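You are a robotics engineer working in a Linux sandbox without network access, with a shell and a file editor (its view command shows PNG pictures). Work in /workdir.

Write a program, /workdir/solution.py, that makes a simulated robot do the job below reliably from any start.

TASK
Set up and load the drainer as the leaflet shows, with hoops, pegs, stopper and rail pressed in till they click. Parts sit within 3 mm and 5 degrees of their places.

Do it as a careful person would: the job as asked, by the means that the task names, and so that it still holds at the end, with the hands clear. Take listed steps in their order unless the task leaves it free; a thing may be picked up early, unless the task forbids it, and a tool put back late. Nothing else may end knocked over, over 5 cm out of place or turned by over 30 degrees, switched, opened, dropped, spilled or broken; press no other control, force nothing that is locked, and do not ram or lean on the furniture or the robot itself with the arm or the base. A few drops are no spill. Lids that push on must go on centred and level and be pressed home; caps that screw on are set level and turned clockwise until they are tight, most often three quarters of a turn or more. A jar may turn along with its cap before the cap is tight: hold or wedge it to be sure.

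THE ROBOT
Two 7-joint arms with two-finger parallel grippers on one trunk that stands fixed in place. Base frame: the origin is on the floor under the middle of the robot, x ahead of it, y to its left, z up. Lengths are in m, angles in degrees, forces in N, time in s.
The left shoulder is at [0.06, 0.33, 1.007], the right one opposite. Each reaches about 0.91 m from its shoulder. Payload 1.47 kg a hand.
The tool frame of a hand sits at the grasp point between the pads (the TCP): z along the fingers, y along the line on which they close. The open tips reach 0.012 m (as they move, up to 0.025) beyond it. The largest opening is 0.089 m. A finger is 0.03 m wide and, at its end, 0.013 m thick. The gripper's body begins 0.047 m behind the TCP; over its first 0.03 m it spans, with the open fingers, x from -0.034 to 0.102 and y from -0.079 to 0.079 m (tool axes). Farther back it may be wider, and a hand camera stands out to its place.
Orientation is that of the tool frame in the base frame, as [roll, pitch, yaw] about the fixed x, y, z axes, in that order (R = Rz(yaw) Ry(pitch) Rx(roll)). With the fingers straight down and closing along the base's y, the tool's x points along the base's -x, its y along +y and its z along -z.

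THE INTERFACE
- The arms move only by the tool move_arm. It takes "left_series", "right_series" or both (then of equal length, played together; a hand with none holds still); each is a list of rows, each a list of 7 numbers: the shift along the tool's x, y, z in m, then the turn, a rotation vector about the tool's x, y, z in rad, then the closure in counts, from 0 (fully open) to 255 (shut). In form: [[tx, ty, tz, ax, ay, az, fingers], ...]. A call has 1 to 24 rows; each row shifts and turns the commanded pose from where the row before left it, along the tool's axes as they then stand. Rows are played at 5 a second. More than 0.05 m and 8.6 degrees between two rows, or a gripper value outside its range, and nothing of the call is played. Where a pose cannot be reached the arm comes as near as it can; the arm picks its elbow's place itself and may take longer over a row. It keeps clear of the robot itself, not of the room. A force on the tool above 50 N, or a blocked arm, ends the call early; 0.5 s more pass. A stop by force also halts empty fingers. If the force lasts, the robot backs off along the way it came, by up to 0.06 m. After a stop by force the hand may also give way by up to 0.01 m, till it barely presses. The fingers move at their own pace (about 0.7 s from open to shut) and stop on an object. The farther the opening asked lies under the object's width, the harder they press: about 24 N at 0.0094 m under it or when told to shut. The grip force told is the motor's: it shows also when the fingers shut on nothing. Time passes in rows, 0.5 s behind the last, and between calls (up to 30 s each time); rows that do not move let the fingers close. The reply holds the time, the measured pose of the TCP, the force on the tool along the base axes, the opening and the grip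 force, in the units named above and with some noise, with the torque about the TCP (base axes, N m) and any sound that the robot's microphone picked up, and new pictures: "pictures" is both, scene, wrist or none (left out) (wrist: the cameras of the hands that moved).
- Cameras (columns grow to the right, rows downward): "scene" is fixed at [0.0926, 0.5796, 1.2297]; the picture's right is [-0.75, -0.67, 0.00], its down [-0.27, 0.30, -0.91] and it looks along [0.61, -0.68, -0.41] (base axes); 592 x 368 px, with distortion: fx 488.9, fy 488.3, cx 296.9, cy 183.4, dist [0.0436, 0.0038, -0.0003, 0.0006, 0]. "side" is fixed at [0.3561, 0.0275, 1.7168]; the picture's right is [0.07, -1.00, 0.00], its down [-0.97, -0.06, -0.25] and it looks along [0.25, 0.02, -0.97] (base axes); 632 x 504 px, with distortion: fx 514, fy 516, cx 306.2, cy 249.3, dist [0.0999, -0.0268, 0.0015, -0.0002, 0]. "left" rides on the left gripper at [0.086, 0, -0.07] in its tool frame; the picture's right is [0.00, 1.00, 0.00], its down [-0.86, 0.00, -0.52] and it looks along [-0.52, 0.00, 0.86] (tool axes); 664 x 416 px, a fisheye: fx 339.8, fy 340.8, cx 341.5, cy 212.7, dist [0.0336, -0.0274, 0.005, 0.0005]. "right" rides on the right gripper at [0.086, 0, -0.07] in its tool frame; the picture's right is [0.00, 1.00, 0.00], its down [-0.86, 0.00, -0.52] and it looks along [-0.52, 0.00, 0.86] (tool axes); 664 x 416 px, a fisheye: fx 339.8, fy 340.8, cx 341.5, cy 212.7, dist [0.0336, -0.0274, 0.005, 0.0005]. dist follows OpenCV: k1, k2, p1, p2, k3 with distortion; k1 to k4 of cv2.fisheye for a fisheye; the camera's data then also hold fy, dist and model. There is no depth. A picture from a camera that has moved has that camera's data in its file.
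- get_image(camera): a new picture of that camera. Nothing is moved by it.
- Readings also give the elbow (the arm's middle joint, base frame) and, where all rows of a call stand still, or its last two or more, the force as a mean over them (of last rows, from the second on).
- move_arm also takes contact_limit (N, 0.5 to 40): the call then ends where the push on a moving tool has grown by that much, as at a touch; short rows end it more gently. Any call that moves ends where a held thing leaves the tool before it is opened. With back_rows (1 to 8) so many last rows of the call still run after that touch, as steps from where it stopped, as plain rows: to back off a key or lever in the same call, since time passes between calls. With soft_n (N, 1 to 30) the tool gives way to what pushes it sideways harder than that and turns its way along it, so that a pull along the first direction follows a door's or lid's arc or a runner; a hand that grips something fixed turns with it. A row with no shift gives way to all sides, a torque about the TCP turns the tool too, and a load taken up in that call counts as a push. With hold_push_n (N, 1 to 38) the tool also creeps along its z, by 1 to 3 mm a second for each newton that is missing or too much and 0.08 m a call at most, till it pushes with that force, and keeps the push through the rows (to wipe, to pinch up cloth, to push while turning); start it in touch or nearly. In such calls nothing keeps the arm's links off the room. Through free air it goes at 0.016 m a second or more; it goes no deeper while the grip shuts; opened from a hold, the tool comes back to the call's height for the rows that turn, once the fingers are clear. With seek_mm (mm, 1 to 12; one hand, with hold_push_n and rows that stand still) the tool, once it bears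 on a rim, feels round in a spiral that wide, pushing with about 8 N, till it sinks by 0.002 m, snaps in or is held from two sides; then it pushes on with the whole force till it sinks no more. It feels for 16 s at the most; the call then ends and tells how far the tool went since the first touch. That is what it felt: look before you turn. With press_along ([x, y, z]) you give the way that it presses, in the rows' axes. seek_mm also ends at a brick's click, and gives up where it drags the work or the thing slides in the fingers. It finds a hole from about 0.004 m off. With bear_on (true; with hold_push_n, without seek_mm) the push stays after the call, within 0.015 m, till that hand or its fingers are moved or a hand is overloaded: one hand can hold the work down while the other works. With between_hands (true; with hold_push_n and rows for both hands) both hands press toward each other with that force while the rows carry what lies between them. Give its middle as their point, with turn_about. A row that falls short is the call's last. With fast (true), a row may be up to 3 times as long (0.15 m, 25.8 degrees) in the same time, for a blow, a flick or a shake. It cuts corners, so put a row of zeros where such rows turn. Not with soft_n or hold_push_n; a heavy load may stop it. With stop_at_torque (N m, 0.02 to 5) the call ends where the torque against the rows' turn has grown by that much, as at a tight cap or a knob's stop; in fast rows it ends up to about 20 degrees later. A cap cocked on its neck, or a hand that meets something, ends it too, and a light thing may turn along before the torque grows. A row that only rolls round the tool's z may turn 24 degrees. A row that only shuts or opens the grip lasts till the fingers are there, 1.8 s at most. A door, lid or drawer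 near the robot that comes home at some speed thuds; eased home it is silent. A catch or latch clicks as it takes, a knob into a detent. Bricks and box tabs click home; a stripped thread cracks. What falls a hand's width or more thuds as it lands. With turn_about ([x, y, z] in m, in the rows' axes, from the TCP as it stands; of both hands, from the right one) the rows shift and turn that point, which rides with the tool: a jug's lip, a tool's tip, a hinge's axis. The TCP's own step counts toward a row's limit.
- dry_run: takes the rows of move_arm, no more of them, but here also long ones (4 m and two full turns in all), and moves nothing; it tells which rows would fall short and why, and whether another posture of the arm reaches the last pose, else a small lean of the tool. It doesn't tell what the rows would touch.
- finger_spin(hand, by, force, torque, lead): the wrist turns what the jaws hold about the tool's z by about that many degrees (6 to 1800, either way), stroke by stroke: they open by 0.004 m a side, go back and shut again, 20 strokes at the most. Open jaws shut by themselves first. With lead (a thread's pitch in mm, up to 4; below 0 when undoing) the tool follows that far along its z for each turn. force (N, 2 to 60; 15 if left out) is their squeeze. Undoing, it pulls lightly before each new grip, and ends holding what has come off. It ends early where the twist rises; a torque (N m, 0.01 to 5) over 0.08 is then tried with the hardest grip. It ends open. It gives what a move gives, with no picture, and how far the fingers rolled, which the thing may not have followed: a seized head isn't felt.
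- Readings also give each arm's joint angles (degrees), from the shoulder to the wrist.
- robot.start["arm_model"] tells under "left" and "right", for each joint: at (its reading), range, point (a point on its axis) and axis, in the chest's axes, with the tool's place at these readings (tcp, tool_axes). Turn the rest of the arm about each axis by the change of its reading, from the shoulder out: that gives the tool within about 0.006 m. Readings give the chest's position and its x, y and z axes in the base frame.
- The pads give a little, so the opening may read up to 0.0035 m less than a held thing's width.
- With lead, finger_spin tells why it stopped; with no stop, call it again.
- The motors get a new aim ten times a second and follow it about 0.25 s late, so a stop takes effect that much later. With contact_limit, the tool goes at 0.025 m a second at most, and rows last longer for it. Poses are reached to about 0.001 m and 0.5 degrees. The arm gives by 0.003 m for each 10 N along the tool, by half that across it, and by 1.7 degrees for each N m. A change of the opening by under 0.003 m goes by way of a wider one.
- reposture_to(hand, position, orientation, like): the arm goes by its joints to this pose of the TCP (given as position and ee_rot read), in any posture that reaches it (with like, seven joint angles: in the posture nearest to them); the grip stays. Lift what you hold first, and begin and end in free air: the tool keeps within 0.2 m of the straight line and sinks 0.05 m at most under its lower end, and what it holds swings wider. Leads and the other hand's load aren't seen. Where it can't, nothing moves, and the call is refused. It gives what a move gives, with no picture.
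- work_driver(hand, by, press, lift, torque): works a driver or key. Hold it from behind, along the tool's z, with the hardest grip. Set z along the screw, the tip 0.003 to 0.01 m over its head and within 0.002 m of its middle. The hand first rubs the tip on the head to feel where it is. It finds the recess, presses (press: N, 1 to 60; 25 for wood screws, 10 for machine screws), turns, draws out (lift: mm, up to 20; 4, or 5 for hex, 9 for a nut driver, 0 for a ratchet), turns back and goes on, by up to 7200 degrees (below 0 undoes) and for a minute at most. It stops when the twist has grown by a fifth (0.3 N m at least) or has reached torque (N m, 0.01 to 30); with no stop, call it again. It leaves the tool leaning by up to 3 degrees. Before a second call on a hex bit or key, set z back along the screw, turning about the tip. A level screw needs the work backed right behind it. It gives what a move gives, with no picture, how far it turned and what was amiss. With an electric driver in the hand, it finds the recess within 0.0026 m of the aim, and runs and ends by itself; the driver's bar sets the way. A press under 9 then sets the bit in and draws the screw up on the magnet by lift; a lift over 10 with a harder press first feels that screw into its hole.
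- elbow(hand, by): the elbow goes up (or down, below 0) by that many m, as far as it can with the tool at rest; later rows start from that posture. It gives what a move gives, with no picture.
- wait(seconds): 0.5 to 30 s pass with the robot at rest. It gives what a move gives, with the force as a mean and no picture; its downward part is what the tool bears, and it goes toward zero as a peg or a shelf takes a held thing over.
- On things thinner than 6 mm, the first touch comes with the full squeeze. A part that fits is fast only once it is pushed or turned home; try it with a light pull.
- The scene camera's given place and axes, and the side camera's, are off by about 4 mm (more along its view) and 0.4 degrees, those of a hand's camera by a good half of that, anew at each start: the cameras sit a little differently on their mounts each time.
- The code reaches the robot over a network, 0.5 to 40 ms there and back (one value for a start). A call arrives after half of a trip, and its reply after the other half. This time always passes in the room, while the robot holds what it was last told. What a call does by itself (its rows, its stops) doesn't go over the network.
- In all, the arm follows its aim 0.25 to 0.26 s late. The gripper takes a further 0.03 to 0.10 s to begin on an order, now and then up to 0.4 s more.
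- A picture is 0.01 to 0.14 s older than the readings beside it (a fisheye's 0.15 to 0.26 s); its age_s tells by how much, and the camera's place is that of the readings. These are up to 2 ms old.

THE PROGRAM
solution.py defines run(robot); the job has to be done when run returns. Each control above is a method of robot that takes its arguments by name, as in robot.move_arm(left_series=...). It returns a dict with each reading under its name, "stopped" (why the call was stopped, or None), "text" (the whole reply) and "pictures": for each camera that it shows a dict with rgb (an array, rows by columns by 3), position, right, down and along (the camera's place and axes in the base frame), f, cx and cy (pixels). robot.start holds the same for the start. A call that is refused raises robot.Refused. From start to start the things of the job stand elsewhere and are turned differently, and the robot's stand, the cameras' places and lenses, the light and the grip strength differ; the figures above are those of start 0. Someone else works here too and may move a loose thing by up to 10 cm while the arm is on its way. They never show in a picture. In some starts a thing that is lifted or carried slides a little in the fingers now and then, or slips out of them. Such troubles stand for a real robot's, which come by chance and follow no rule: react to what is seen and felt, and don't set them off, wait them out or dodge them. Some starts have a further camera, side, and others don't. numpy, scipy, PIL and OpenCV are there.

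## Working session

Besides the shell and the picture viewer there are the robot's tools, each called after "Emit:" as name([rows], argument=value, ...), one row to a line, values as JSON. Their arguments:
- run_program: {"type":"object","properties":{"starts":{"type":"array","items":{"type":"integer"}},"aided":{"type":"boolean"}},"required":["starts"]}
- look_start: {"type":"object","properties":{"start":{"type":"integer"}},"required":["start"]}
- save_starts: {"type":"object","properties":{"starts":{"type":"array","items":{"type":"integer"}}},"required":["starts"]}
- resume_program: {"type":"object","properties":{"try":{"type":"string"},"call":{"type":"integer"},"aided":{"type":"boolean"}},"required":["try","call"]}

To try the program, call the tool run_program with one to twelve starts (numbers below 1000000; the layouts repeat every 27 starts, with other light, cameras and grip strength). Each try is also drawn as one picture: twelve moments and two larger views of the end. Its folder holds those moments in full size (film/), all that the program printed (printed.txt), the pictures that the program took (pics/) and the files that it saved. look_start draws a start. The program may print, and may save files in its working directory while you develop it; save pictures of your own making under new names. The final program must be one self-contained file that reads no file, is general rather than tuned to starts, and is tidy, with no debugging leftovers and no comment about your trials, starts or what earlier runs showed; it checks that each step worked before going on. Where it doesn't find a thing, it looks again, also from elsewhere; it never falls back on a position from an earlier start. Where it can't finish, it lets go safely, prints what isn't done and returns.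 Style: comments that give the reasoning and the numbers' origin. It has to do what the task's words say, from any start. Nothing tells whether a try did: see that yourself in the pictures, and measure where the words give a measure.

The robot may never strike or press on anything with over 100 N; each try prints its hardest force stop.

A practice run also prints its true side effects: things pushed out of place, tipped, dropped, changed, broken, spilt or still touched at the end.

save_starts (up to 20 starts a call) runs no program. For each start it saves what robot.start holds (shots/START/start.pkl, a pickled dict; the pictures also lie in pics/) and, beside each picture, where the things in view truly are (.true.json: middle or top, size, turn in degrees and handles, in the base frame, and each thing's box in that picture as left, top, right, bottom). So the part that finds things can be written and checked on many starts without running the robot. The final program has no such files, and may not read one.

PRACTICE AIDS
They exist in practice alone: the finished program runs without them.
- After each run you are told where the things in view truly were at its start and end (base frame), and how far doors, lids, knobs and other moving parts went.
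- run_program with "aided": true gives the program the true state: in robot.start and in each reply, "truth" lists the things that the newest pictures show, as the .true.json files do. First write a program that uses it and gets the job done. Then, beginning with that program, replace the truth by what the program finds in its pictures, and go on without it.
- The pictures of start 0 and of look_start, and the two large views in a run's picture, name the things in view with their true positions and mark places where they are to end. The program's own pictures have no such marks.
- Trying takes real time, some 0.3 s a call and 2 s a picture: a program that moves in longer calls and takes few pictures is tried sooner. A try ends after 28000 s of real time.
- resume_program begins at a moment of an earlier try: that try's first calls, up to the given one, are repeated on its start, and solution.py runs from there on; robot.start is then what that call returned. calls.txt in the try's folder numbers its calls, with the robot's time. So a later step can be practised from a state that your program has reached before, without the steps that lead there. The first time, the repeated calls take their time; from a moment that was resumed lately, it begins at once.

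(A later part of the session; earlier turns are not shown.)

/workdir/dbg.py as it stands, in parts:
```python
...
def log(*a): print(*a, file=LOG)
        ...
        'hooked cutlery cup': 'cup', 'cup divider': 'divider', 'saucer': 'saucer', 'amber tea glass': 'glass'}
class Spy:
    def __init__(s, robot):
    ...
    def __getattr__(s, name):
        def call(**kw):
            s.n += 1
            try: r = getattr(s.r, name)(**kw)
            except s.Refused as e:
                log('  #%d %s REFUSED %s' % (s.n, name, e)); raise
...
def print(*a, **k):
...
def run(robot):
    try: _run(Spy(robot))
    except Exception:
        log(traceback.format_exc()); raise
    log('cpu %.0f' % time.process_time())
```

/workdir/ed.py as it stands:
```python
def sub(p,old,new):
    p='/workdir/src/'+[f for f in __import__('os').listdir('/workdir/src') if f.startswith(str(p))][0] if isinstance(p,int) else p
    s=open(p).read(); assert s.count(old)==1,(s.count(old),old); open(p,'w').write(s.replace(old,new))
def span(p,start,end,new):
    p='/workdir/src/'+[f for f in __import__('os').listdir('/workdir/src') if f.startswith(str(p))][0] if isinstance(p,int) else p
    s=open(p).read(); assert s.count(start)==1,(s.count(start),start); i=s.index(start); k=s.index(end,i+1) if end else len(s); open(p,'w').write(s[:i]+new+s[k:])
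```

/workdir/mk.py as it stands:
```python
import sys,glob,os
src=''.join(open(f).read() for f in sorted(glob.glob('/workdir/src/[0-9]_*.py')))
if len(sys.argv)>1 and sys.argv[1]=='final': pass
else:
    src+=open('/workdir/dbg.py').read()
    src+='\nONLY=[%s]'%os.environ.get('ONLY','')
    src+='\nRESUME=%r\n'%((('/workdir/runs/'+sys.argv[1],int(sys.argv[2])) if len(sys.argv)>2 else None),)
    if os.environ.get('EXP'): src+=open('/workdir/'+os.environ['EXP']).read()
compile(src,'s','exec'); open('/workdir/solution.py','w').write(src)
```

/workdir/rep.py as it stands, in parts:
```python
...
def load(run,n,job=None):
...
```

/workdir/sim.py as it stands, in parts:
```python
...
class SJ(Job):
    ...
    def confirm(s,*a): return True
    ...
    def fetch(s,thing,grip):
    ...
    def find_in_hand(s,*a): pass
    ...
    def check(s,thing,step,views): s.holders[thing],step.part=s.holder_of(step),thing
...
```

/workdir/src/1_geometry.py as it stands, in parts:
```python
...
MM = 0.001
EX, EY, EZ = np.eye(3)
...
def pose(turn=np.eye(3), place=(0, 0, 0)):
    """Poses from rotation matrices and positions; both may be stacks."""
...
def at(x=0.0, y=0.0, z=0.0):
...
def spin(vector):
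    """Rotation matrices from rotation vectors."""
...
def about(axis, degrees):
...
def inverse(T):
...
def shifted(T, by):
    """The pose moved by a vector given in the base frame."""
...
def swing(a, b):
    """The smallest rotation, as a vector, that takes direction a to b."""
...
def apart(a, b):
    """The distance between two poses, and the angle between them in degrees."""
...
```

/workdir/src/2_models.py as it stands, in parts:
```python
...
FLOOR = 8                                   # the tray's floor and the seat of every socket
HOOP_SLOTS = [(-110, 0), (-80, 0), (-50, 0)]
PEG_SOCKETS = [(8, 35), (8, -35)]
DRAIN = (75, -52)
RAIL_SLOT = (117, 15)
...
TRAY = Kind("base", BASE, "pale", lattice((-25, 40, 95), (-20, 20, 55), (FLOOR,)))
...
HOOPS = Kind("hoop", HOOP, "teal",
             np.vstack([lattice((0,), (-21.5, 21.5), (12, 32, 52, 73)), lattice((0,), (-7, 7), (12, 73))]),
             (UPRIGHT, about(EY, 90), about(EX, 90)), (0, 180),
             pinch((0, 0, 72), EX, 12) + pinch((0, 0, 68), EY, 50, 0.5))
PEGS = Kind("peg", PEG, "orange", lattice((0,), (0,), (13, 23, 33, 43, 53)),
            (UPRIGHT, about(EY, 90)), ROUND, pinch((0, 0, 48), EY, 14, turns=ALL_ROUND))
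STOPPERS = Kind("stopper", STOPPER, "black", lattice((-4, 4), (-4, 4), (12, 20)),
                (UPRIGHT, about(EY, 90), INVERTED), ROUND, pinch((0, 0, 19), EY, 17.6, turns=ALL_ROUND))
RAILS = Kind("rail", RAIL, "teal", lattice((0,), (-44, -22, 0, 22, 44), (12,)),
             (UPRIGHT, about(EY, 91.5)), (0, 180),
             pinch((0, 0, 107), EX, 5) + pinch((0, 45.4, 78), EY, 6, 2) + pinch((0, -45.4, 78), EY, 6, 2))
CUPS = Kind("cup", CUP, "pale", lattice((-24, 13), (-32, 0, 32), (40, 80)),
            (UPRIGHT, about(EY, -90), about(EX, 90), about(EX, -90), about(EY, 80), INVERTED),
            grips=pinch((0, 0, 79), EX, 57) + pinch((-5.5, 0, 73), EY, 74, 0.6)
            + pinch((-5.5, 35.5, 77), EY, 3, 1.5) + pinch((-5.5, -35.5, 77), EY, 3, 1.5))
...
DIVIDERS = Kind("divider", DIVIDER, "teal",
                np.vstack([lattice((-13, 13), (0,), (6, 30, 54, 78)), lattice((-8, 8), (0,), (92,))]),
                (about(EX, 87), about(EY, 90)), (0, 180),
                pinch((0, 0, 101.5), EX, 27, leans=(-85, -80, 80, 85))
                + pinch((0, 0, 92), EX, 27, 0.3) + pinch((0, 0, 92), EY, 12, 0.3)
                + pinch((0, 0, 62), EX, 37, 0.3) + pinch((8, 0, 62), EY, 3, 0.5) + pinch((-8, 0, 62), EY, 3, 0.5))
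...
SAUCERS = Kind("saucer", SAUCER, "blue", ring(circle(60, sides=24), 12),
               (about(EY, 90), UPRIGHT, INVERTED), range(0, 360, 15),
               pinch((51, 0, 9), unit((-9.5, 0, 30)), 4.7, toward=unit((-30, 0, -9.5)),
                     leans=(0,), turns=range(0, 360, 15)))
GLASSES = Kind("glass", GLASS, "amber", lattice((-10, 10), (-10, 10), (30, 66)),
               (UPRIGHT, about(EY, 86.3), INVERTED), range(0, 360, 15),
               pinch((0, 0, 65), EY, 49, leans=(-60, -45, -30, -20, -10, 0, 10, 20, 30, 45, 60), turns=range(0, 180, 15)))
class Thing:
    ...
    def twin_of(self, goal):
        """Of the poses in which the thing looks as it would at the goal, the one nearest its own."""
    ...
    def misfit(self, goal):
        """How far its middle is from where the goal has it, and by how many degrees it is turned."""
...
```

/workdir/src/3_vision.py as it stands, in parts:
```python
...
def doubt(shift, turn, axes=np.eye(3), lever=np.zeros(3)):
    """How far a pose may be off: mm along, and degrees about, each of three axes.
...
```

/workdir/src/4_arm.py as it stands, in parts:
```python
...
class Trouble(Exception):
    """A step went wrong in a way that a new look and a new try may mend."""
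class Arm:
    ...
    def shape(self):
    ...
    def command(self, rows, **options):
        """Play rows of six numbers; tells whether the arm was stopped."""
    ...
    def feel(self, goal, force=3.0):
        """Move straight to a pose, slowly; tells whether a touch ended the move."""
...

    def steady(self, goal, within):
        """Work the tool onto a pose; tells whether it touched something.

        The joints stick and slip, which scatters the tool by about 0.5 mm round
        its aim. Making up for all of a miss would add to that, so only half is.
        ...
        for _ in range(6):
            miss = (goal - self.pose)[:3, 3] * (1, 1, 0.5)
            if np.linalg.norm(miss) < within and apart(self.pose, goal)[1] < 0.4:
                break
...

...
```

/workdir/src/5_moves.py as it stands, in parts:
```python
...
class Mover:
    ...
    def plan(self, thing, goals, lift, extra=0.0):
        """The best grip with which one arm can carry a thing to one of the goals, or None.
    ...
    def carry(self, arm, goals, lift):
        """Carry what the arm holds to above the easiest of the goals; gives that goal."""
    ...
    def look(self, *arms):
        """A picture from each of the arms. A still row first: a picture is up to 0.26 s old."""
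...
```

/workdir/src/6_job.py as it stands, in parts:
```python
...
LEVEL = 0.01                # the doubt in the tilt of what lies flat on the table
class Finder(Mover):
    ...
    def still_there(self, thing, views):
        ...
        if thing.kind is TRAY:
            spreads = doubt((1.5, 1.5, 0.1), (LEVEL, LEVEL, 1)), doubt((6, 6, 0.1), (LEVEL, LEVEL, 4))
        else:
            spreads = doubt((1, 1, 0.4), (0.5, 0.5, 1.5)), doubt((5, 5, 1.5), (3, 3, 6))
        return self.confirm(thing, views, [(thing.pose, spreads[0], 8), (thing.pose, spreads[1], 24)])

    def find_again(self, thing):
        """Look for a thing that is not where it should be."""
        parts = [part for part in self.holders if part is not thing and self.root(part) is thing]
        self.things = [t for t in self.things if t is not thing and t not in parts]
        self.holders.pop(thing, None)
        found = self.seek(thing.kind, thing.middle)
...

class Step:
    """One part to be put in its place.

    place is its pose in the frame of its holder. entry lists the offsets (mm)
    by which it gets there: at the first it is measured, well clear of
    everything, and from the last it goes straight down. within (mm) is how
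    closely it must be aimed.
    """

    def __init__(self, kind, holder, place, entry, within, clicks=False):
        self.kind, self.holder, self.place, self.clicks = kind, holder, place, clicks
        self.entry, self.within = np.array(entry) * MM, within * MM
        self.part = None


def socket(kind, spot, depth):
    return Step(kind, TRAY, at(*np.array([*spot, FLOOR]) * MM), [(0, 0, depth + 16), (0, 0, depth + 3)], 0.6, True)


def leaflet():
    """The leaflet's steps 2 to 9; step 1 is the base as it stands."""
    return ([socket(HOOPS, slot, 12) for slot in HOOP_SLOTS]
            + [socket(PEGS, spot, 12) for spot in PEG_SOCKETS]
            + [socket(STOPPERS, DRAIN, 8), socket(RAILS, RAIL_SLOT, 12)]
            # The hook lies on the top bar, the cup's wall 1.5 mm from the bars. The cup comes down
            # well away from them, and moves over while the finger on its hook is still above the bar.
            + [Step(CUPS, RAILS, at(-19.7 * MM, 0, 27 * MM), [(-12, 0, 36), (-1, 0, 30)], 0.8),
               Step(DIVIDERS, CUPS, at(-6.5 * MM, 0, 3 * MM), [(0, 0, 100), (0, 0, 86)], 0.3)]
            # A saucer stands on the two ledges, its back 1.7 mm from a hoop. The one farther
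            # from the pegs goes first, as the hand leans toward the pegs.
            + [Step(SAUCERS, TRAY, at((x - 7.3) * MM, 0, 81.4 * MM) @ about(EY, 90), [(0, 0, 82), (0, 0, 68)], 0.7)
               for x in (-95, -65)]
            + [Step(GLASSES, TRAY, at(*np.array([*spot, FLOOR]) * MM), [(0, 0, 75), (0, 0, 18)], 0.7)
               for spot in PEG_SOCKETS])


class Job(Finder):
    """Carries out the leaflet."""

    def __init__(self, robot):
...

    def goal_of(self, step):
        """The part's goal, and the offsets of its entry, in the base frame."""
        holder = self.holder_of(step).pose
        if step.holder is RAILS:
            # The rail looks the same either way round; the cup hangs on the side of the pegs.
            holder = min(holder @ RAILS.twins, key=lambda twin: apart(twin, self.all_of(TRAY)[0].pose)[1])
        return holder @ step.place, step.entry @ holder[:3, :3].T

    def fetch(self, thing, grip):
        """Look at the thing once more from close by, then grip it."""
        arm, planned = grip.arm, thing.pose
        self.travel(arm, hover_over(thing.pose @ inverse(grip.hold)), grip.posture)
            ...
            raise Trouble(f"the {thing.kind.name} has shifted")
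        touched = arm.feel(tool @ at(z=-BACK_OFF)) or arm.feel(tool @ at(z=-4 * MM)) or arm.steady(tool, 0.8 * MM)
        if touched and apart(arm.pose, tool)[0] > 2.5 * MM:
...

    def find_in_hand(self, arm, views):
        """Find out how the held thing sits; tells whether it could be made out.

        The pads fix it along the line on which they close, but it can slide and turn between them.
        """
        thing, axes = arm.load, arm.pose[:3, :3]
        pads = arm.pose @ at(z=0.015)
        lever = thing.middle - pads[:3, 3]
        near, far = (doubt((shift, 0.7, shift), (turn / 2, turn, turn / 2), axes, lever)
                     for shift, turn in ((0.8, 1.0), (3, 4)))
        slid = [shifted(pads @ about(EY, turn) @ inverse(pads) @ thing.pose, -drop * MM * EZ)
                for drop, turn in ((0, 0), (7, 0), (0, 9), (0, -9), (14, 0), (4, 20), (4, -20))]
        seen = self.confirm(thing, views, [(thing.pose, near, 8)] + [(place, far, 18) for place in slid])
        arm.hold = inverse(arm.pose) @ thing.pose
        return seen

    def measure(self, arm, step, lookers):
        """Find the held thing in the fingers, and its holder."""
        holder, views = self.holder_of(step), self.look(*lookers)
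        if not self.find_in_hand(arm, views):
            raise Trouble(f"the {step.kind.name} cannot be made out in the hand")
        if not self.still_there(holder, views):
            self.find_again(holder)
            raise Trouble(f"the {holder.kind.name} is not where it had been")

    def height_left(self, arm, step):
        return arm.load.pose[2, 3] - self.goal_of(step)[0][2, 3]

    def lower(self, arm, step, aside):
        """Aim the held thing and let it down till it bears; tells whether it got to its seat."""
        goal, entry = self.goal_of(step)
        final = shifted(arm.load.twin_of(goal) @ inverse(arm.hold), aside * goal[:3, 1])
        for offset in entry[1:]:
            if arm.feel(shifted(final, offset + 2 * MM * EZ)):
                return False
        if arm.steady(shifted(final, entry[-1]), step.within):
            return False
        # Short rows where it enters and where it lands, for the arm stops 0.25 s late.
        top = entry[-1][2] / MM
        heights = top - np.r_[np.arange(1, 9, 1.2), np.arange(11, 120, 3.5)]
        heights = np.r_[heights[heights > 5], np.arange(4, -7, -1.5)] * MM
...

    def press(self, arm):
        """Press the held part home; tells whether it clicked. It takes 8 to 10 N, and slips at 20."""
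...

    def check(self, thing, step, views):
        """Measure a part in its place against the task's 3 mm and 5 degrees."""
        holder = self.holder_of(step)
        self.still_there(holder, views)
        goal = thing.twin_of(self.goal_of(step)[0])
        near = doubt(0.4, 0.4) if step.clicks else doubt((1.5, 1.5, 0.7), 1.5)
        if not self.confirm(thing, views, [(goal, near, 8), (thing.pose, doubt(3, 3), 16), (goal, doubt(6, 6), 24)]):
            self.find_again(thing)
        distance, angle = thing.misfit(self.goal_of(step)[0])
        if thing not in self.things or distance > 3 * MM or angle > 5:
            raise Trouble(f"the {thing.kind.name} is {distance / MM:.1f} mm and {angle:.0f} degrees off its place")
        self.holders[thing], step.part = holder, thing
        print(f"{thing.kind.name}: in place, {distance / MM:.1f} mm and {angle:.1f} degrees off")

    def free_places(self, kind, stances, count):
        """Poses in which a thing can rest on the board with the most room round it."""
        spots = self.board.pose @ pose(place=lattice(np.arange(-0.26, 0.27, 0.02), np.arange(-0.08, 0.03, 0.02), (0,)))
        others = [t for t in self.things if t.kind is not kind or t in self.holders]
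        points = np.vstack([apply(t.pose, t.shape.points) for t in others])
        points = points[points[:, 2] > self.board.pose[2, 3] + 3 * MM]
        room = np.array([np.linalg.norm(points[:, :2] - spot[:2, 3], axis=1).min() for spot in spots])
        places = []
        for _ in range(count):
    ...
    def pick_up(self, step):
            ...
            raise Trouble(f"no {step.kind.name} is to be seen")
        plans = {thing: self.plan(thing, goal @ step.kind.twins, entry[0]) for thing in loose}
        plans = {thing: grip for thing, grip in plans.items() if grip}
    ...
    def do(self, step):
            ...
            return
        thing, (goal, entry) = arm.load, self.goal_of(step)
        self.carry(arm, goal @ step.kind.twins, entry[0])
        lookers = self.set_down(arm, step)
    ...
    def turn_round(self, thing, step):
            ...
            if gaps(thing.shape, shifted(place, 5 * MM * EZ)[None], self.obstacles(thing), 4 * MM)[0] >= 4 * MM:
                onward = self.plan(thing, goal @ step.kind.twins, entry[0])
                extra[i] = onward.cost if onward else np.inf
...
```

```bash
cd /workdir; cat sim.py; cat rep.py; ls runs | tail -15; cat t27.py | head -60
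```

```text
"""Kinematic stand-in for the robot: checks that plans exist and how long they take."""
from dev import *
import json
np.set_printoptions(precision=2,suppress=True,linewidth=200)
def layout(s):
    T=[]
    for f in glob.glob(f'/workdir/shots/{s}/pics/*.true.json'):
        d=json.load(open(f)); T+=d if isinstance(d,list) else d['things']
    S=true_things(T)
    if not any(t.kind is PARTS_BOARD for t in S):
        y=[t for t in S if t.kind is RAILS][0].c[1]+0.185; b=Thing(PARTS_BOARD,at(0.656,y,0.752)@about(EZ,-90)); S.append(b)
    b=[t for t in S if t.kind is PARTS_BOARD][0]; b.pose=at(*b.pose[:2,3],0.752)@about(EZ,-90)
    return S
class Fake:
    class Refused(Exception): pass
    def __init__(s,n):
        s.start=pickle.load(open(f'/workdir/shots/{n}/start.pkl','rb')); s.k={h:Arm(s,h,lambda r:0) for h in('left','right')}; s.t=0; s.rep=0; s.job=None; s.worst=1
        for a in s.k.values(): a.pose=a.forward(a.joints)[0]
    def reply(s,stop=None,text=''):
        r=dict(stopped=stop,text=text,pictures=s.start['pictures'])
        for h,a in s.k.items():
            r[h+'_position']=a.pose[:3,3]; r[h+'_ee_rot']=Rotation.from_matrix(a.pose[:3,:3]).as_euler('xyz',degrees=True); r[h+'_joint angles']=np.degrees(a.joints); r[h+'_gripper_width']=a.width
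        return r
    def move_arm(s,pictures=None,contact_limit=None,**kw):
        text=''; stop=None
        for h,a in s.k.items():
            rows=kw.get(h+'_series')
            if rows is None: continue
            assert len(rows)<=24
            for r in rows:
                assert np.linalg.norm(r[:3])<=0.05 and np.degrees(np.linalg.norm(r[3:6]))<=8.6,r
                if contact_limit==13: text='heard: snap'; break
                if contact_limit==2.5 and s.left(h)<0.0005: stop='touch'; break
                a.pose=a.pose@pose(spin(r[3:6]),r[:3]); a.joints,ok=a.solve(a.pose,a.joints,5); s.t+=0.2
                if not ok or (a.joints<a.limits[:,0]).any() or (a.joints>a.limits[:,1]).any(): print('   !! short',h,np.degrees(a.joints))
                s.z=getattr(s,'z',0)+r[2]
                A=s.job.arms[h=='right']
                if A.load: A.load.pose=a.pose@A.hold
                s.worst=min(s.worst,a.distance_to(s.k['left' if h=='right' else 'right'],a.joints))
            a.width=s.w if r[6]==255 else 0.0888-0.000349*r[6]
        s.t+=0.5
        return s.reply(stop,text)
    def left(s,h): A=s.job.arms[h=='right']; return s.job.height_left(A,s.job.cur)
    def reposture_to(s,hand,position,orientation,like):
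        a=s.k[hand]; a.pose=pose(Rotation.from_euler('xyz',orientation,degrees=True).as_matrix(),position); a.joints,ok=a.solve(a.pose,np.radians(like),20); s.t+=5; s.rep+=1
        if not ok or np.isinf(a.strain(a.joints)): print('   !! reposture',np.degrees(a.joints),ok)
        return s.reply()
class SJ(Job):
    def calibrate(s,a,b):
        s.things=layout(s.n); s.board=s.all_of(PARTS_BOARD)[0]; s.room=[Thing(SURROUNDINGS,s.board.pose)]; return True
    def candidates(s,*a): return []
    def confirm(s,*a): return True
    def audit(s,*a): pass
    def lower(s,arm,step,aside): s.cur=step; return Job.lower(s,arm,step,aside)
    def fetch(s,thing,grip):
        s.robot.w=grip.width; Job.fetch(s,thing,grip); a=grip.arm
        s.note='%s %s cost %.1f w%.0f+%.0f tool z%s x%s q%s'%(thing.kind.name,a.side,grip.cost,grip.width*1e3,grip.spare*1e3,a.pose[:3,2],a.pose[:3,0],np.degrees(a.joints).round().astype(int))
    def find_in_hand(s,*a): pass
    def measure(s,arm,step,lookers):
        o=lookers[-1]; ray=(o.pose@o.mount)[:3,3]-arm.load.middle
        if V: print('  ',s.note,'-> z',arm.pose[:3,2],'x',arm.pose[:3,0],np.degrees(arm.joints).round().astype(int),'obs',len(lookers),ray,'%.2f'%abs(unit(ray)@arm.pose[:3,1]),'t%.0f'%s.robot.t,'rep',s.robot.rep)
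        s.costs.append(s.note.split()[0][:3]+s.note.split()[1][0].upper()+s.note.split()[3]+('' if len(lookers)==2 else '!'))
    def check(s,thing,step,views): s.holders[thing],step.part=s.holder_of(step),thing
if __name__=='__main__':
    V=len(sys.argv)==2
    for n in map(int,sys.argv[1:]):
        t0=time.time(); r=Fake(n); j=SJ(r); r.job=j; j.n=n; j.costs=[]
        try: j.work(); j.finish()
        except Trouble as e: print('TROUBLE',e)
        print(n,'done',sum(bool(s.part) for s in j.steps),'t %.0f rep %d cpu %.0f arms %.3f'%(r.t,r.rep,time.time()-t0,r.worst),*j.costs,flush=True)
from dev import *
np.set_printoptions(precision=2,suppress=True,linewidth=220)
KINDS = {k.name: k for k in (TRAY, PARTS_BOARD, SURROUNDINGS, HOOPS, PEGS, STOPPERS, RAILS, CUPS, DIVIDERS, SAUCERS, GLASSES)}
_d=open('/workdir/dbg.py').read(); exec(_d[_d.index('def restore'):_d.index('def wrap')])
class R0:
    class Refused(Exception): pass
def load(run,n,job=None):
    run=glob.glob('/workdir/runs/'+run+'*')[0] if not os.path.isdir('/workdir/runs/'+run) else '/workdir/runs/'+run
    if job is None:
        r=R0(); r.start=pickle.load(open(run+'/start.pkl','rb')); job=Job(r)
    f=run+'/look%03d.pkl'%n
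    if not os.path.exists(f):
        restore(job,pickle.load(open(run+'/state%03d.pkl'%n,'rb'))); return job,[],None
    d=pickle.load(open(f,'rb')); restore(job,d['state'])
    V=[]
    for side,png in d['views']:
        rgb=cv2.imdecode(png,1); v=View(rgb,job.arms[side=='right'],job.hands()); v.rgb=rgb; V.append(v)
    return job,V,d['truth']
def looks(run): return sorted(int(f.split('look')[-1][:-4]) for f in glob.glob('/workdir/runs/'+run+'/look*.pkl'))
def overlay(view,found,k=2,gain=1.0,crop=None):
    im=cv2.resize(np.clip(view.rgb*gain,0,255).astype(np.uint8),None,fx=k,fy=k,interpolation=cv2.INTER_CUBIC)
    for t in found:
        if t.view is not view: continue
        for p,a in zip(t.pixels,t.agreement()):
            q=np.round((p+0.5)*k-0.5).astype(int); cv2.circle(im,tuple(q),1 if k>=2 else 0,(0,255,0) if a>0.5 else (255,0,255),-1)
    if crop is not None:
        c=np.clip(view.project(crop[0]).astype(int),crop[1],(664-crop[1],416-crop[1])); im=im[(c[1]-crop[1])*k:(c[1]+crop[1])*k,(c[0]-crop[1])*k:(c[0]+crop[1])*k]
    return im
def truly(thing,truth):
    T=[t for t in true_things(truth or []) if t.kind is thing.kind]
    return min(T,key=lambda t:np.linalg.norm(t.middle-thing.middle)) if T else None
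if __name__=='__main__':
    ims=[]
    for a in sys.argv[2:]:
        j,V,tr=load(sys.argv[1],int(a))
        F=traces([t for t in j.things if t is not j.board],V,j.things)
        ims+=[overlay(v,F,1 if len(sys.argv)>4 else 2) for v in V]
    save('a.png',tile(ims,3 if len(sys.argv)>4 else 2))
def views_of(run,ns,last=None):
    job,_,_=load(run,last or ns[-1]); mounts=[a.mount for a in job.arms]; V=[]
    for n in ns:
        _,v,tr=load(run,n,job); V+=v
    load(run,last or ns[-1],job)
    return job,V
def survey_of(run):
    L=looks(run); job,V=views_of(run,L[:8],L[8]); return job,V
018_start3
018_start5
019_start0
019_start1
019_start3
019_start5
020_start5
021_start5
022_start5
023_start5
024_start5
025_start5
026_start5
027_start5
028_start5
from rep import *
import sys
rows=[]
for run in sorted(os.listdir('runs')):
  if run[:3] in sys.argv[1:]:
    L=looks(run); j,V,tr=load(run,L[8]); b=j.all_of(TRAY)[0]; B=None
    for n in L:
        d=pickle.load(open('runs/%s/look%03d.pkl'%(run,n),'rb')); B=B or truly(b,d['truth'])
    print(run,'survey base err',(b.middle-B.c)*1e3,'yaw %.2f'%np.degrees(spin_of(b.pose@inverse(B.pose))[2])); b0=b.pose
    last=None
    for n in L:
        d=pickle.load(open('runs/%s/look%03d.pkl'%(run,n),'rb')); S=d['state']
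        ld=[a['load'] for a in S['arms'] if a['load'] is not None]
        if len(d['views'])==2 and ld and S['things'][ld[0]][0] in('hoop','peg','stopper','rail') and last!=ld[0]:
            last=ld[0]
            j,V,tr=load(run,n); a=[a for a in j.arms if a.load][0]; th=a.load; T=truly(th,tr); e0=(th.middle-T.c)*1e3
            ok=j.find_in_hand(a,V); b=j.all_of(TRAY)[0]; b.pose=b0; j.still_there(b,V)
            foot=th.pose[:3,3]; eb=(apply(b.pose@inverse(B.pose),foot)-foot)*1e3; ep=(th.middle-T.c)*1e3
            c=unit(a.pose[:3,1]*(1,1,0)); o=np.cross(c,EZ)
            rows.append([e0@c,ep@c,eb@c,ep@o,eb@o]); print('  ',n,th.kind.name,ok,np.array(rows[-1]))
R=np.array(rows); rms=lambda v:np.sqrt(np.mean(v**2)).round(2)
print('closing: pads',rms(R[:,0]),'fit',rms(R[:,1]),'base',rms(R[:,2]),'rel',rms(R[:,1]-R[:,2]),'| other: fit',rms(R[:,3]),'base',rms(R[:,4]),'rel',rms(R[:,3]-R[:,4]))
```

View /workdir/start0/pics/000_side.png

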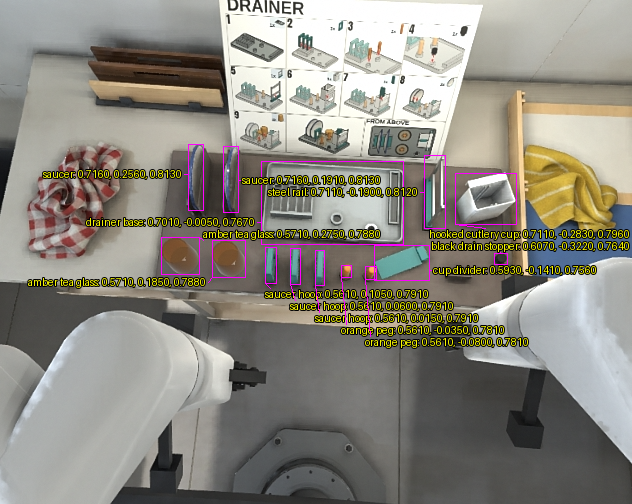

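```bash
cd /workdir; cp -r src src_bak_ctx; cat > e1.py <<'EOF'
from ed import *
span(6,'class Step:','class Job(Finder):','''class Step:
    """One part to be put in its place.

    place is its pose in the frame of its holder. entry lists the offsets (mm)
    by which it gets there: at the first it is measured, well clear of
    everything, and from the last it goes straight down. within (mm) is how
    closely it must be aimed along the holder's x and y. It is let go when it
    bears or, if a release is given, that many mm above its seat.
    """

    def __init__(self, kind, holder, place, entry, within, clicks=False, release=-6):
        self.kind, self.holder, self.place, self.clicks = kind, holder, place, clicks
        self.entry, self.within, self.release = np.array(entry) * MM, np.array(within) * MM, release * MM
        self.part = None


def socket(kind, spot, depth):
    return Step(kind, TRAY, at(*np.array([*spot, FLOOR]) * MM), [(0, 0, depth + 16), (0, 0, depth + 3)], (0.6, 0.6), True)


def leaflet():
    """The leaflet's steps 2 to 9; step 1 is the base as it stands."""
    return ([socket(HOOPS, slot, 12) for slot in HOOP_SLOTS]
            + [socket(PEGS, spot, 12) for spot in PEG_SOCKETS]
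            + [socket(STOPPERS, DRAIN, 8), socket(RAILS, RAIL_SLOT, 12)]
            # The hook has 1.5 mm of play either way, and a push of 2 N on the top bar unclicks the rail. So the
            # cup comes down well off the bars, moves over last, and is let go once half its 13 mm lip is over.
            + [Step(CUPS, RAILS, at(-21.5 * MM, 0, 27 * MM), [(-12, 0, 36), (-2.5, 0, 29), (-2.5, 0, 14), (-0.3, 0, 15.5)],
                    (0.4, 1), release=6),
               Step(DIVIDERS, CUPS, at(-5.5 * MM, 0, 4 * MM), [(0, 0, 100), (0, 0, 85)], (0.6, 0.35), release=3)]
            # A saucer stands on the two ledges, its back 1.7 mm from a hoop. The one farther
            # from the pegs goes first, as the hand leans toward the pegs.
            + [Step(SAUCERS, TRAY, at((x - 7.3) * MM, 0, 81.4 * MM) @ about(EY, 90), [(0, 0, 82), (0, 0, 68)], (0.5, 1))
               for x in (-95, -65)]
            + [Step(GLASSES, TRAY, at(*np.array([*spot, FLOOR]) * MM), [(0, 0, 75), (0, 0, 18)], (0.7, 0.7))
               for spot in PEG_SOCKETS])


''')
span(6,'    def goal_of(self, step):','    def fetch(self','''    def goal_of(self, step):
        """The pose that the part is aimed at, and the holder's axes.

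        The hanging cup leans a little and swings plumb as the divider goes in, so the aim is plumb under its mouth.
        """
        holder = self.holder_of(step)
        mouth = at(z=holder.shape.high[2])
        axes = spin(swing(holder.pose[:3, 2], EZ)) @ holder.pose[:3, :3]
        return pose(axes, (holder.pose @ mouth)[:3, 3]) @ inverse(mouth) @ step.place, axes

''')
sub(6,'''            spreads = doubt((1.5, 1.5, 0.1), (LEVEL, LEVEL, 1)), doubt((6, 6, 0.1), (LEVEL, LEVEL, 4))
        else:
            spreads = doubt((1, 1, 0.4), (0.5, 0.5, 1.5)), doubt((5, 5, 1.5), (3, 3, 6))
        return self.confirm(thing, views, [(thing.pose, spreads[0], 8), (thing.pose, spreads[1], 24)])
''','''            spreads = doubt((1.5, 1.5, 0.1), (LEVEL, LEVEL, 1)), doubt((6, 6, 0.1), (LEVEL, LEVEL, 4))
        else:
            spreads = doubt((1, 1, 0.4), (0.5, 0.5, 1.5)), doubt((5, 5, 1.5), (3, 3, 6))
        known = thing.pose
        there = self.confirm(thing, views, [(known, spreads[0], 8), (known, spreads[1], 24)])
        # The survey's ten views place the base to 0.2 mm, two views only to 0.6 mm: a small change is their error.
        if thing.kind is TRAY and apart(known, thing.pose)[0] < 1.8 * MM and apart(known, thing.pose)[1] < 0.7:
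            self.put(thing, known)
        return there
''')
span(6,'    def find_in_hand(self','    def press(self','''    def find_in_hand(self, arm, views):
        """Find out how the held thing sits; tells whether it could be made out.

        It can slide and turn between the pads, but they centre and square it
        better than a camera can see. Only a saucer's curved wall has some play.
        """
        thing, axes = arm.load, arm.pose[:3, :3]
        pads = arm.pose @ at(z=0.015)
        lever, play = thing.middle - pads[:3, 3], 0.7 if thing.kind is SAUCERS else 0.01
        near, far = (doubt((shift, play, shift), (play * turn, turn, play * turn), axes, lever)
                     for shift, turn in ((0.8, 1.0), (3, 4)))
        slid = [shifted(pads @ about(EY, turn) @ inverse(pads) @ thing.pose, -drop * MM * EZ @ (np.eye(3) - np.outer(*[axes[:, 1]] * 2)))
                for drop, turn in ((0, 0), (7, 0), (0, 9), (0, -9), (14, 0), (4, 20), (4, -20))]
        seen = (self.confirm(thing, views, [(thing.pose, near, 8)] + [(place, far, 18) for place in slid])
                or self.confirm(thing, views, [(thing.pose, doubt(3, 4, axes, lever), 18)]))
        arm.hold = inverse(arm.pose) @ thing.pose
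        return seen

    def find_holder(self, step, views):
        """Make sure of the base and, for the divider, of the cup. The rail is where it has clicked."""
        holder = self.holder_of(step)
        for thing in dict.fromkeys((self.root(holder), holder)):
            if thing.kind is not RAILS and not self.still_there(thing, views):
                self.find_again(thing)
                raise Trouble(f"the {thing.kind.name} is not where it had been")

    def measure(self, arm, step, lookers):
        """Find the held thing in the fingers, and its holder."""
        views = self.look(*lookers)
        if not self.find_in_hand(arm, views):
            raise Trouble(f"the {step.kind.name} cannot be made out in the hand")
        self.find_holder(step, views)

    def height_left(self, arm, step):
        return arm.load.pose[2, 3] - self.goal_of(step)[0][2, 3]

    def lower(self, arm, step, aside):
        """Aim the held thing, aside of its place the way it fits tightest, and let it down; tells whether it got in."""
        goal, axes = self.goal_of(step)
        final = shifted(arm.load.twin_of(goal) @ inverse(arm.hold), aside * axes[:, np.argmin(step.within)])
        for offset in step.entry[1:] @ axes.T:
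            if arm.feel(shifted(final, offset + 2 * MM * EZ)):
                return False
        if arm.steady(shifted(final, offset), axes / (*step.within, 1.2 * MM)):
            return False
        # Short rows where it enters and where it lands, for the arm stops 0.25 s late.
        top, bottom = step.entry[-1, 2], step.release
        heights = top - np.r_[np.arange(1, 13, 0.9), np.arange(15, 120, 3.5)] * MM
        heights = np.r_[heights[heights > max(bottom, 5 * MM)], np.arange(bottom, 4.5 * MM, 1.2 * MM)[::-1]]
        arm.play(shifted(arm.aim, (heights[:, None] - top) * EZ), contact_limit=2.5 if step.clicks else 2)
        if step.clicks and self.height_left(arm, step) > SEATED:
            # It stands on the socket's rim. A harder push than this would turn it between the pads.
            arm.command(np.zeros((5, 6)), hold_push_n=4, seek_mm=3, press_along=(-arm.pose[2, :3]).tolist())
        return self.height_left(arm, step) < max(SEATED, step.release + 2.5 * MM)

''')
span(6,'    def check(self','    def free_places','''    def check(self, thing, step, views):
        """Measure a part in its place against the task's 3 mm and 5 degrees."""
        self.find_holder(step, views)
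        holder = self.holder_of(step)
        goal = holder.pose @ step.place
        there = thing.twin_of(goal)
        guesses = [(there, doubt((1.5, 1.5, 0.7), 1.5), 8), (thing.pose, doubt(3, 3), 16), (there, doubt(6, 6), 24)]
        # A part that has clicked sits exactly on its seat, so it need only be seen there.
        seated = step.clicks and self.confirm(thing, views, [(there, doubt(0.4, 0.4), 8)])
        if not (seated or self.confirm(thing, views, guesses)):
            self.find_again(thing)
            if thing not in self.things:
                raise Trouble(f"the {thing.kind.name} is nowhere to be seen")
        distance, angle = thing.misfit(goal)
        if distance > 3 * MM or angle > 5:
            raise Trouble(f"the {thing.kind.name} is {distance / MM:.1f} mm and {angle:.0f} degrees off its place")
        self.holders[thing], step.part = holder, thing
        if step.clicks:
            thing.pose = goal
        print(f"{thing.kind.name}: in place, {distance / MM:.1f} mm and {angle:.1f} degrees off")

''')
sub(6,'''        goal, entry = self.goal_of(step)
        loose =''','''        goal, axes = self.goal_of(step)
        loose =''')
sub(6,'''plans = {thing: self.plan(thing, goal @ step.kind.twins, entry[0]) for thing in loose}''','''plans = {thing: self.plan(thing, goal @ step.kind.twins, axes @ step.entry[0]) for thing in loose}''')
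sub(6,'''        thing, (goal, entry) = arm.load, self.goal_of(step)
        self.carry(arm, goal @ step.kind.twins, entry[0])''','''        thing, (goal, axes) = arm.load, self.goal_of(step)
        self.carry(arm, goal @ step.kind.twins, axes @ step.entry[0])''')
sub(6,'''        goal, entry = self.goal_of(step)
        places, lies''','''        goal, axes = self.goal_of(step)
        places, lies''')
sub(6,'''onward = self.plan(thing, goal @ step.kind.twins, entry[0])''','''onward = self.plan(thing, goal @ step.kind.twins, axes @ step.entry[0])''')
sub(6,'arm.steady(tool, 0.8 * MM)','arm.steady(tool, np.eye(3) / (0.8 * MM, 0.8 * MM, 1.6 * MM))')
sub(4,'''    def steady(self, goal, within):
        """Work the tool onto a pose; tells whether it touched something.

''','''    def steady(self, goal, gauge):
        """Work the tool onto a pose; tells whether it touched something.

        The columns of gauge are three directions, each divided by the miss that is allowed along it.
''')
sub(4,'''            miss = (goal - self.pose)[:3, 3] * (1, 1, 0.5)
            if np.linalg.norm(miss) < within and''','''            if np.linalg.norm((goal - self.pose)[:3, 3] @ gauge) < 1 and''')
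sub('dbg.py',"            s.n += 1\n","            s.n += 1\n            if s.t > LIMIT: raise Enough()\n")
sub('dbg.py',"class Spy:","class Enough(Exception): pass\nclass Spy:")
sub('dbg.py',"    except Exception:\n        log(traceback","    except Enough: log('ENOUGH')\n    except Exception:\n        log(traceback")
sub('mk.py',"    src+='\\nRESUME","    src+='\\nLIMIT=%s'%os.environ.get('LIMIT','1500')\n    src+='\\nRESUME")
sub('sim.py',"contact_limit==2.5 and","contact_limit in(2.5,2) and")
sub('sim.py',"def check(s,thing,step,views): s.holders[thing],step.part=s.holder_of(step),thing","def check(s,thing,step,views): s.holders[thing],step.part=s.holder_of(step),thing; thing.pose=s.holder_of(step).pose@step.place")
EOF
python3 e1.py; head -30 dev.py; export OMP_NUM_THREADS=1 OPENBLAS_NUM_THREADS=1; python3 mk.py; timeout 400 python3 -u sim.py 0
```

```text
import sys,glob,pickle,time,types,os
import numpy as np, cv2
def build(extra=''):
    src=''.join(open(f).read() for f in sorted(glob.glob('/workdir/src/[0-9]_*.py')))
    return src+extra
exec(compile(build(),'sol','exec'))
def save(name,rgb): cv2.imwrite('/workdir/v/'+name,np.ascontiguousarray(np.clip(rgb,0,255).astype(np.uint8)[...,::-1]))
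class FArm:
    def __init__(s,n): s.name=n; s.mount=np.eye(4)
class FThing:
    def __init__(s,name,shape,pose_): s.name,s.shape,s.pose=name,shape,pose_
    @property
    def middle(s): return apply(s.pose,s.shape.middle)
SH={'drainer base':BASE,'brown parts board':BOARD,'saucer hoop':HOOP,'orange peg':PEG,'black drain stopper':STOPPER,'steel rail':RAIL,'hooked cutlery cup':CUP,'cup divider':DIVIDER,'saucer':SAUCER,'amber tea glass':GLASS}
KD={n:[k for k in (TRAY,PARTS_BOARD,HOOPS,PEGS,STOPPERS,RAILS,CUPS,DIVIDERS,SAUCERS,GLASSES) if k.shape is sh][0] for n,sh in SH.items()}
def true_pose(t):
    sh=SH[t['name']]; tilt=t.get('tilt',0); T=about(EZ,t['yaw'])
    if t['name']=='cup divider': T=T@about(EX,tilt)
    elif t['name']=='saucer': T=T@about(EY,tilt)
    T=shifted(T,np.array(t['centre'])-apply(T,sh.middle))
    return T
def true_things(tr):
    out=[]
    for t in tr:
        if t['name'] in SH and not any(o.name==t['name'] and np.linalg.norm(o.c-t['centre'])<0.01 for o in out):
            o=Thing(KD[t['name']],true_pose(t)); o.name=t['name']; o.c=np.array(t['centre']); o.t=t; out.append(o)
    return out
def load_survey(f):
    d=pickle.load(open(f,'rb')); arms={h:FArm(h) for h in('left','right')}
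    V=[]
   hoop left cost 0.1 w12+12 tool z[ 0.17 -0.   -0.98] x[0.98 0.   0.17] q[ 32  25   1 107  -9  41  40] -> z [ 0.17 -0.   -0.98] x [0.98 0.   0.17] [21 39 -1 80 -4 52 23] obs 2 [-0.05 -0.28  0.1 ] 0.92 t83 rep 5
   hoop left cost 0.7 w50+12 tool z[-0.   -0.17 -0.98] x[ 0.   -0.98  0.17] q[  6  26  21 108   0  44 -65] -> z [-0.   -0.17 -0.98] x [ 0.   -0.98  0.17] [  8  49  18  65  -4  64 -69] obs 2 [-0.27 -0.1   0.1 ] 0.88 t122 rep 7
   hoop left cost 0.9 w50+12 tool z[ 0.   -0.17 -0.98] x[ 0.   -0.98  0.17] q[  1  23  22 112   2  43 -70] -> z [-0.   -0.17 -0.98] x [ 0.   -0.98  0.17] [ 11  52  19  59  -6  66 -66] obs 2 [-0.27 -0.1   0.1 ] 0.88 t160 rep 9
   peg left cost 0.2 w14+12 tool z[ 0.17 -0.3  -0.94] x[ 0.47 -0.81  0.34] q[ 23  33  17 104  -2  25 -23] -> z [ 0.3  -0.17 -0.94] x [ 0.81 -0.47  0.34] [24 51  4 68 -2 41 -3] obs 2 [-0.06 -0.35  0.13] 0.88 t195 rep 10
   peg left cost 0.1 w14+12 tool z[ 0.15 -0.09 -0.98] x[ 0.85 -0.49  0.17] q[ 33  31   4 102  -5  37  10] -> z [ 0.15 -0.09 -0.98] x [ 0.85 -0.49  0.17] [27 44  3 76 -3 50  1] obs 2 [-0.22 -0.18  0.1 ] 0.88 t219 rep 10
   stopper right cost 0.6 w18+12 tool z[-0. -0. -1.] x[ 0.5   0.87 -0.  ] q[ -1  27   2 110  -2  43 -58] -> z [ 0. -0. -1.] x [-0.  1. -0.] [ 15  42  12  81  -9  57 -62] obs 2 [0.05 0.31 0.22] 0.14 t255 rep 10
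   rail right cost 0.0 w5+12 tool z[ 0.17 -0.   -0.98] x[0.98 0.   0.17] q[17 35 -5 85  1 50 12] -> z [ 0.17 -0.   -0.98] x [0.98 0.   0.17] [22 39 -5 74  0 57 18] obs 2 [-0.01  0.35  0.17] 0.90 t278 rep 10
   cup right cost 1.2 w57+12 tool z[-0.05  0.17 -0.98] x[-0.29  0.94  0.17] q[  -9   46   16   70   -2   67 -104] -> z [ 0.17  0.   -0.98] x [0.98 0.   0.17] [23 42 -3 69 -2 60 22] obs 2 [-0.01  0.32  0.15] 0.91 t306 rep 10
   divider right cost 4.8 w27+12 tool z[-0.05  0.11 -0.99] x[ 0.42 -0.9  -0.12] q[ 21  34 -10 101  17  49  66] -> z [ 0.98  0.   -0.17] x [0.17 0.   0.98] [ 88  75 -87 122 -14 -33  87] obs 2 [-0.01  0.32  0.07] 0.97 t335 rep 10
   saucer left cost 0.1 w5+12 tool z[ 0.25  0.29 -0.93] x[0.97 0.   0.26] q[ 37  37 -25  87  -8  50  25] -> z [ 0.25  0.3  -0.92] x [0.97 0.   0.26] [ 43  40 -24  66  -8  71  30] obs 2 [ 0.06 -0.35  0.13] 0.80 t376 rep 11
   saucer left cost 0.3 w5+12 tool z[ 0.25  0.29 -0.93] x[0.97 0.   0.26] q[ 14  31  -2  92 -25  48  30] -> z [ 0.25  0.3  -0.92] x [0.97 0.   0.26] [ 30  43   1  58 -24  78  39] obs 2 [ 0.06 -0.32  0.13] 0.78 t412 rep 12
   glass right cost 1.7 w49+12 tool z[ 0.    0.34 -0.94] x[0.   0.94 0.34] q[ 34  49  11  71   9  48 -55] -> z [ 0.17  0.3  -0.94] x [0.47 0.81 0.34] [ 20  48   3  61  12  56 -44] obs 2 [-0.26  0.1   0.11] 0.92 t453 rep 13
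   glass right cost 0.5 w49+12 tool z[ 0.35  0.35 -0.87] x[0.61 0.61 0.5 ] q[54 54 -5 69  2 27  6] -> z [ 0.48  0.13 -0.87] x [0.84 0.22 0.5 ] [ 45  28 -18 103   1  21  15] obs 2 [-0.14  0.24  0.11] 0.90 t495 rep 14
0 done 13 t 516 rep 14 cpu 79 arms 0.025 hooL0.1 hooL0.7 hooL0.9 pegL0.2 pegL0.1 stoR0.6 raiR0.0 cupR1.2 divR4.8 sauL0.1 sauL0.3 glaR1.7 glaR0.5
```

```bash
cd /workdir; cat > e1.py <<'EOF'
from ed import *
sub(6,'''        slid = [shifted(pads @ about(EY, turn) @ inverse(pads) @ thing.pose, -drop * MM * EZ @ (np.eye(3) - np.outer(*[axes[:, 1]] * 2)))
''','''        downhill = axes[2, 1] * axes[:, 1] - EZ
        slid = [shifted(pads @ about(EY, turn) @ inverse(pads) @ thing.pose, drop * MM * downhill)
''')
EOF
python3 e1.py; LIMIT=1000 python3 mk.py
```

```text
(no output)
```

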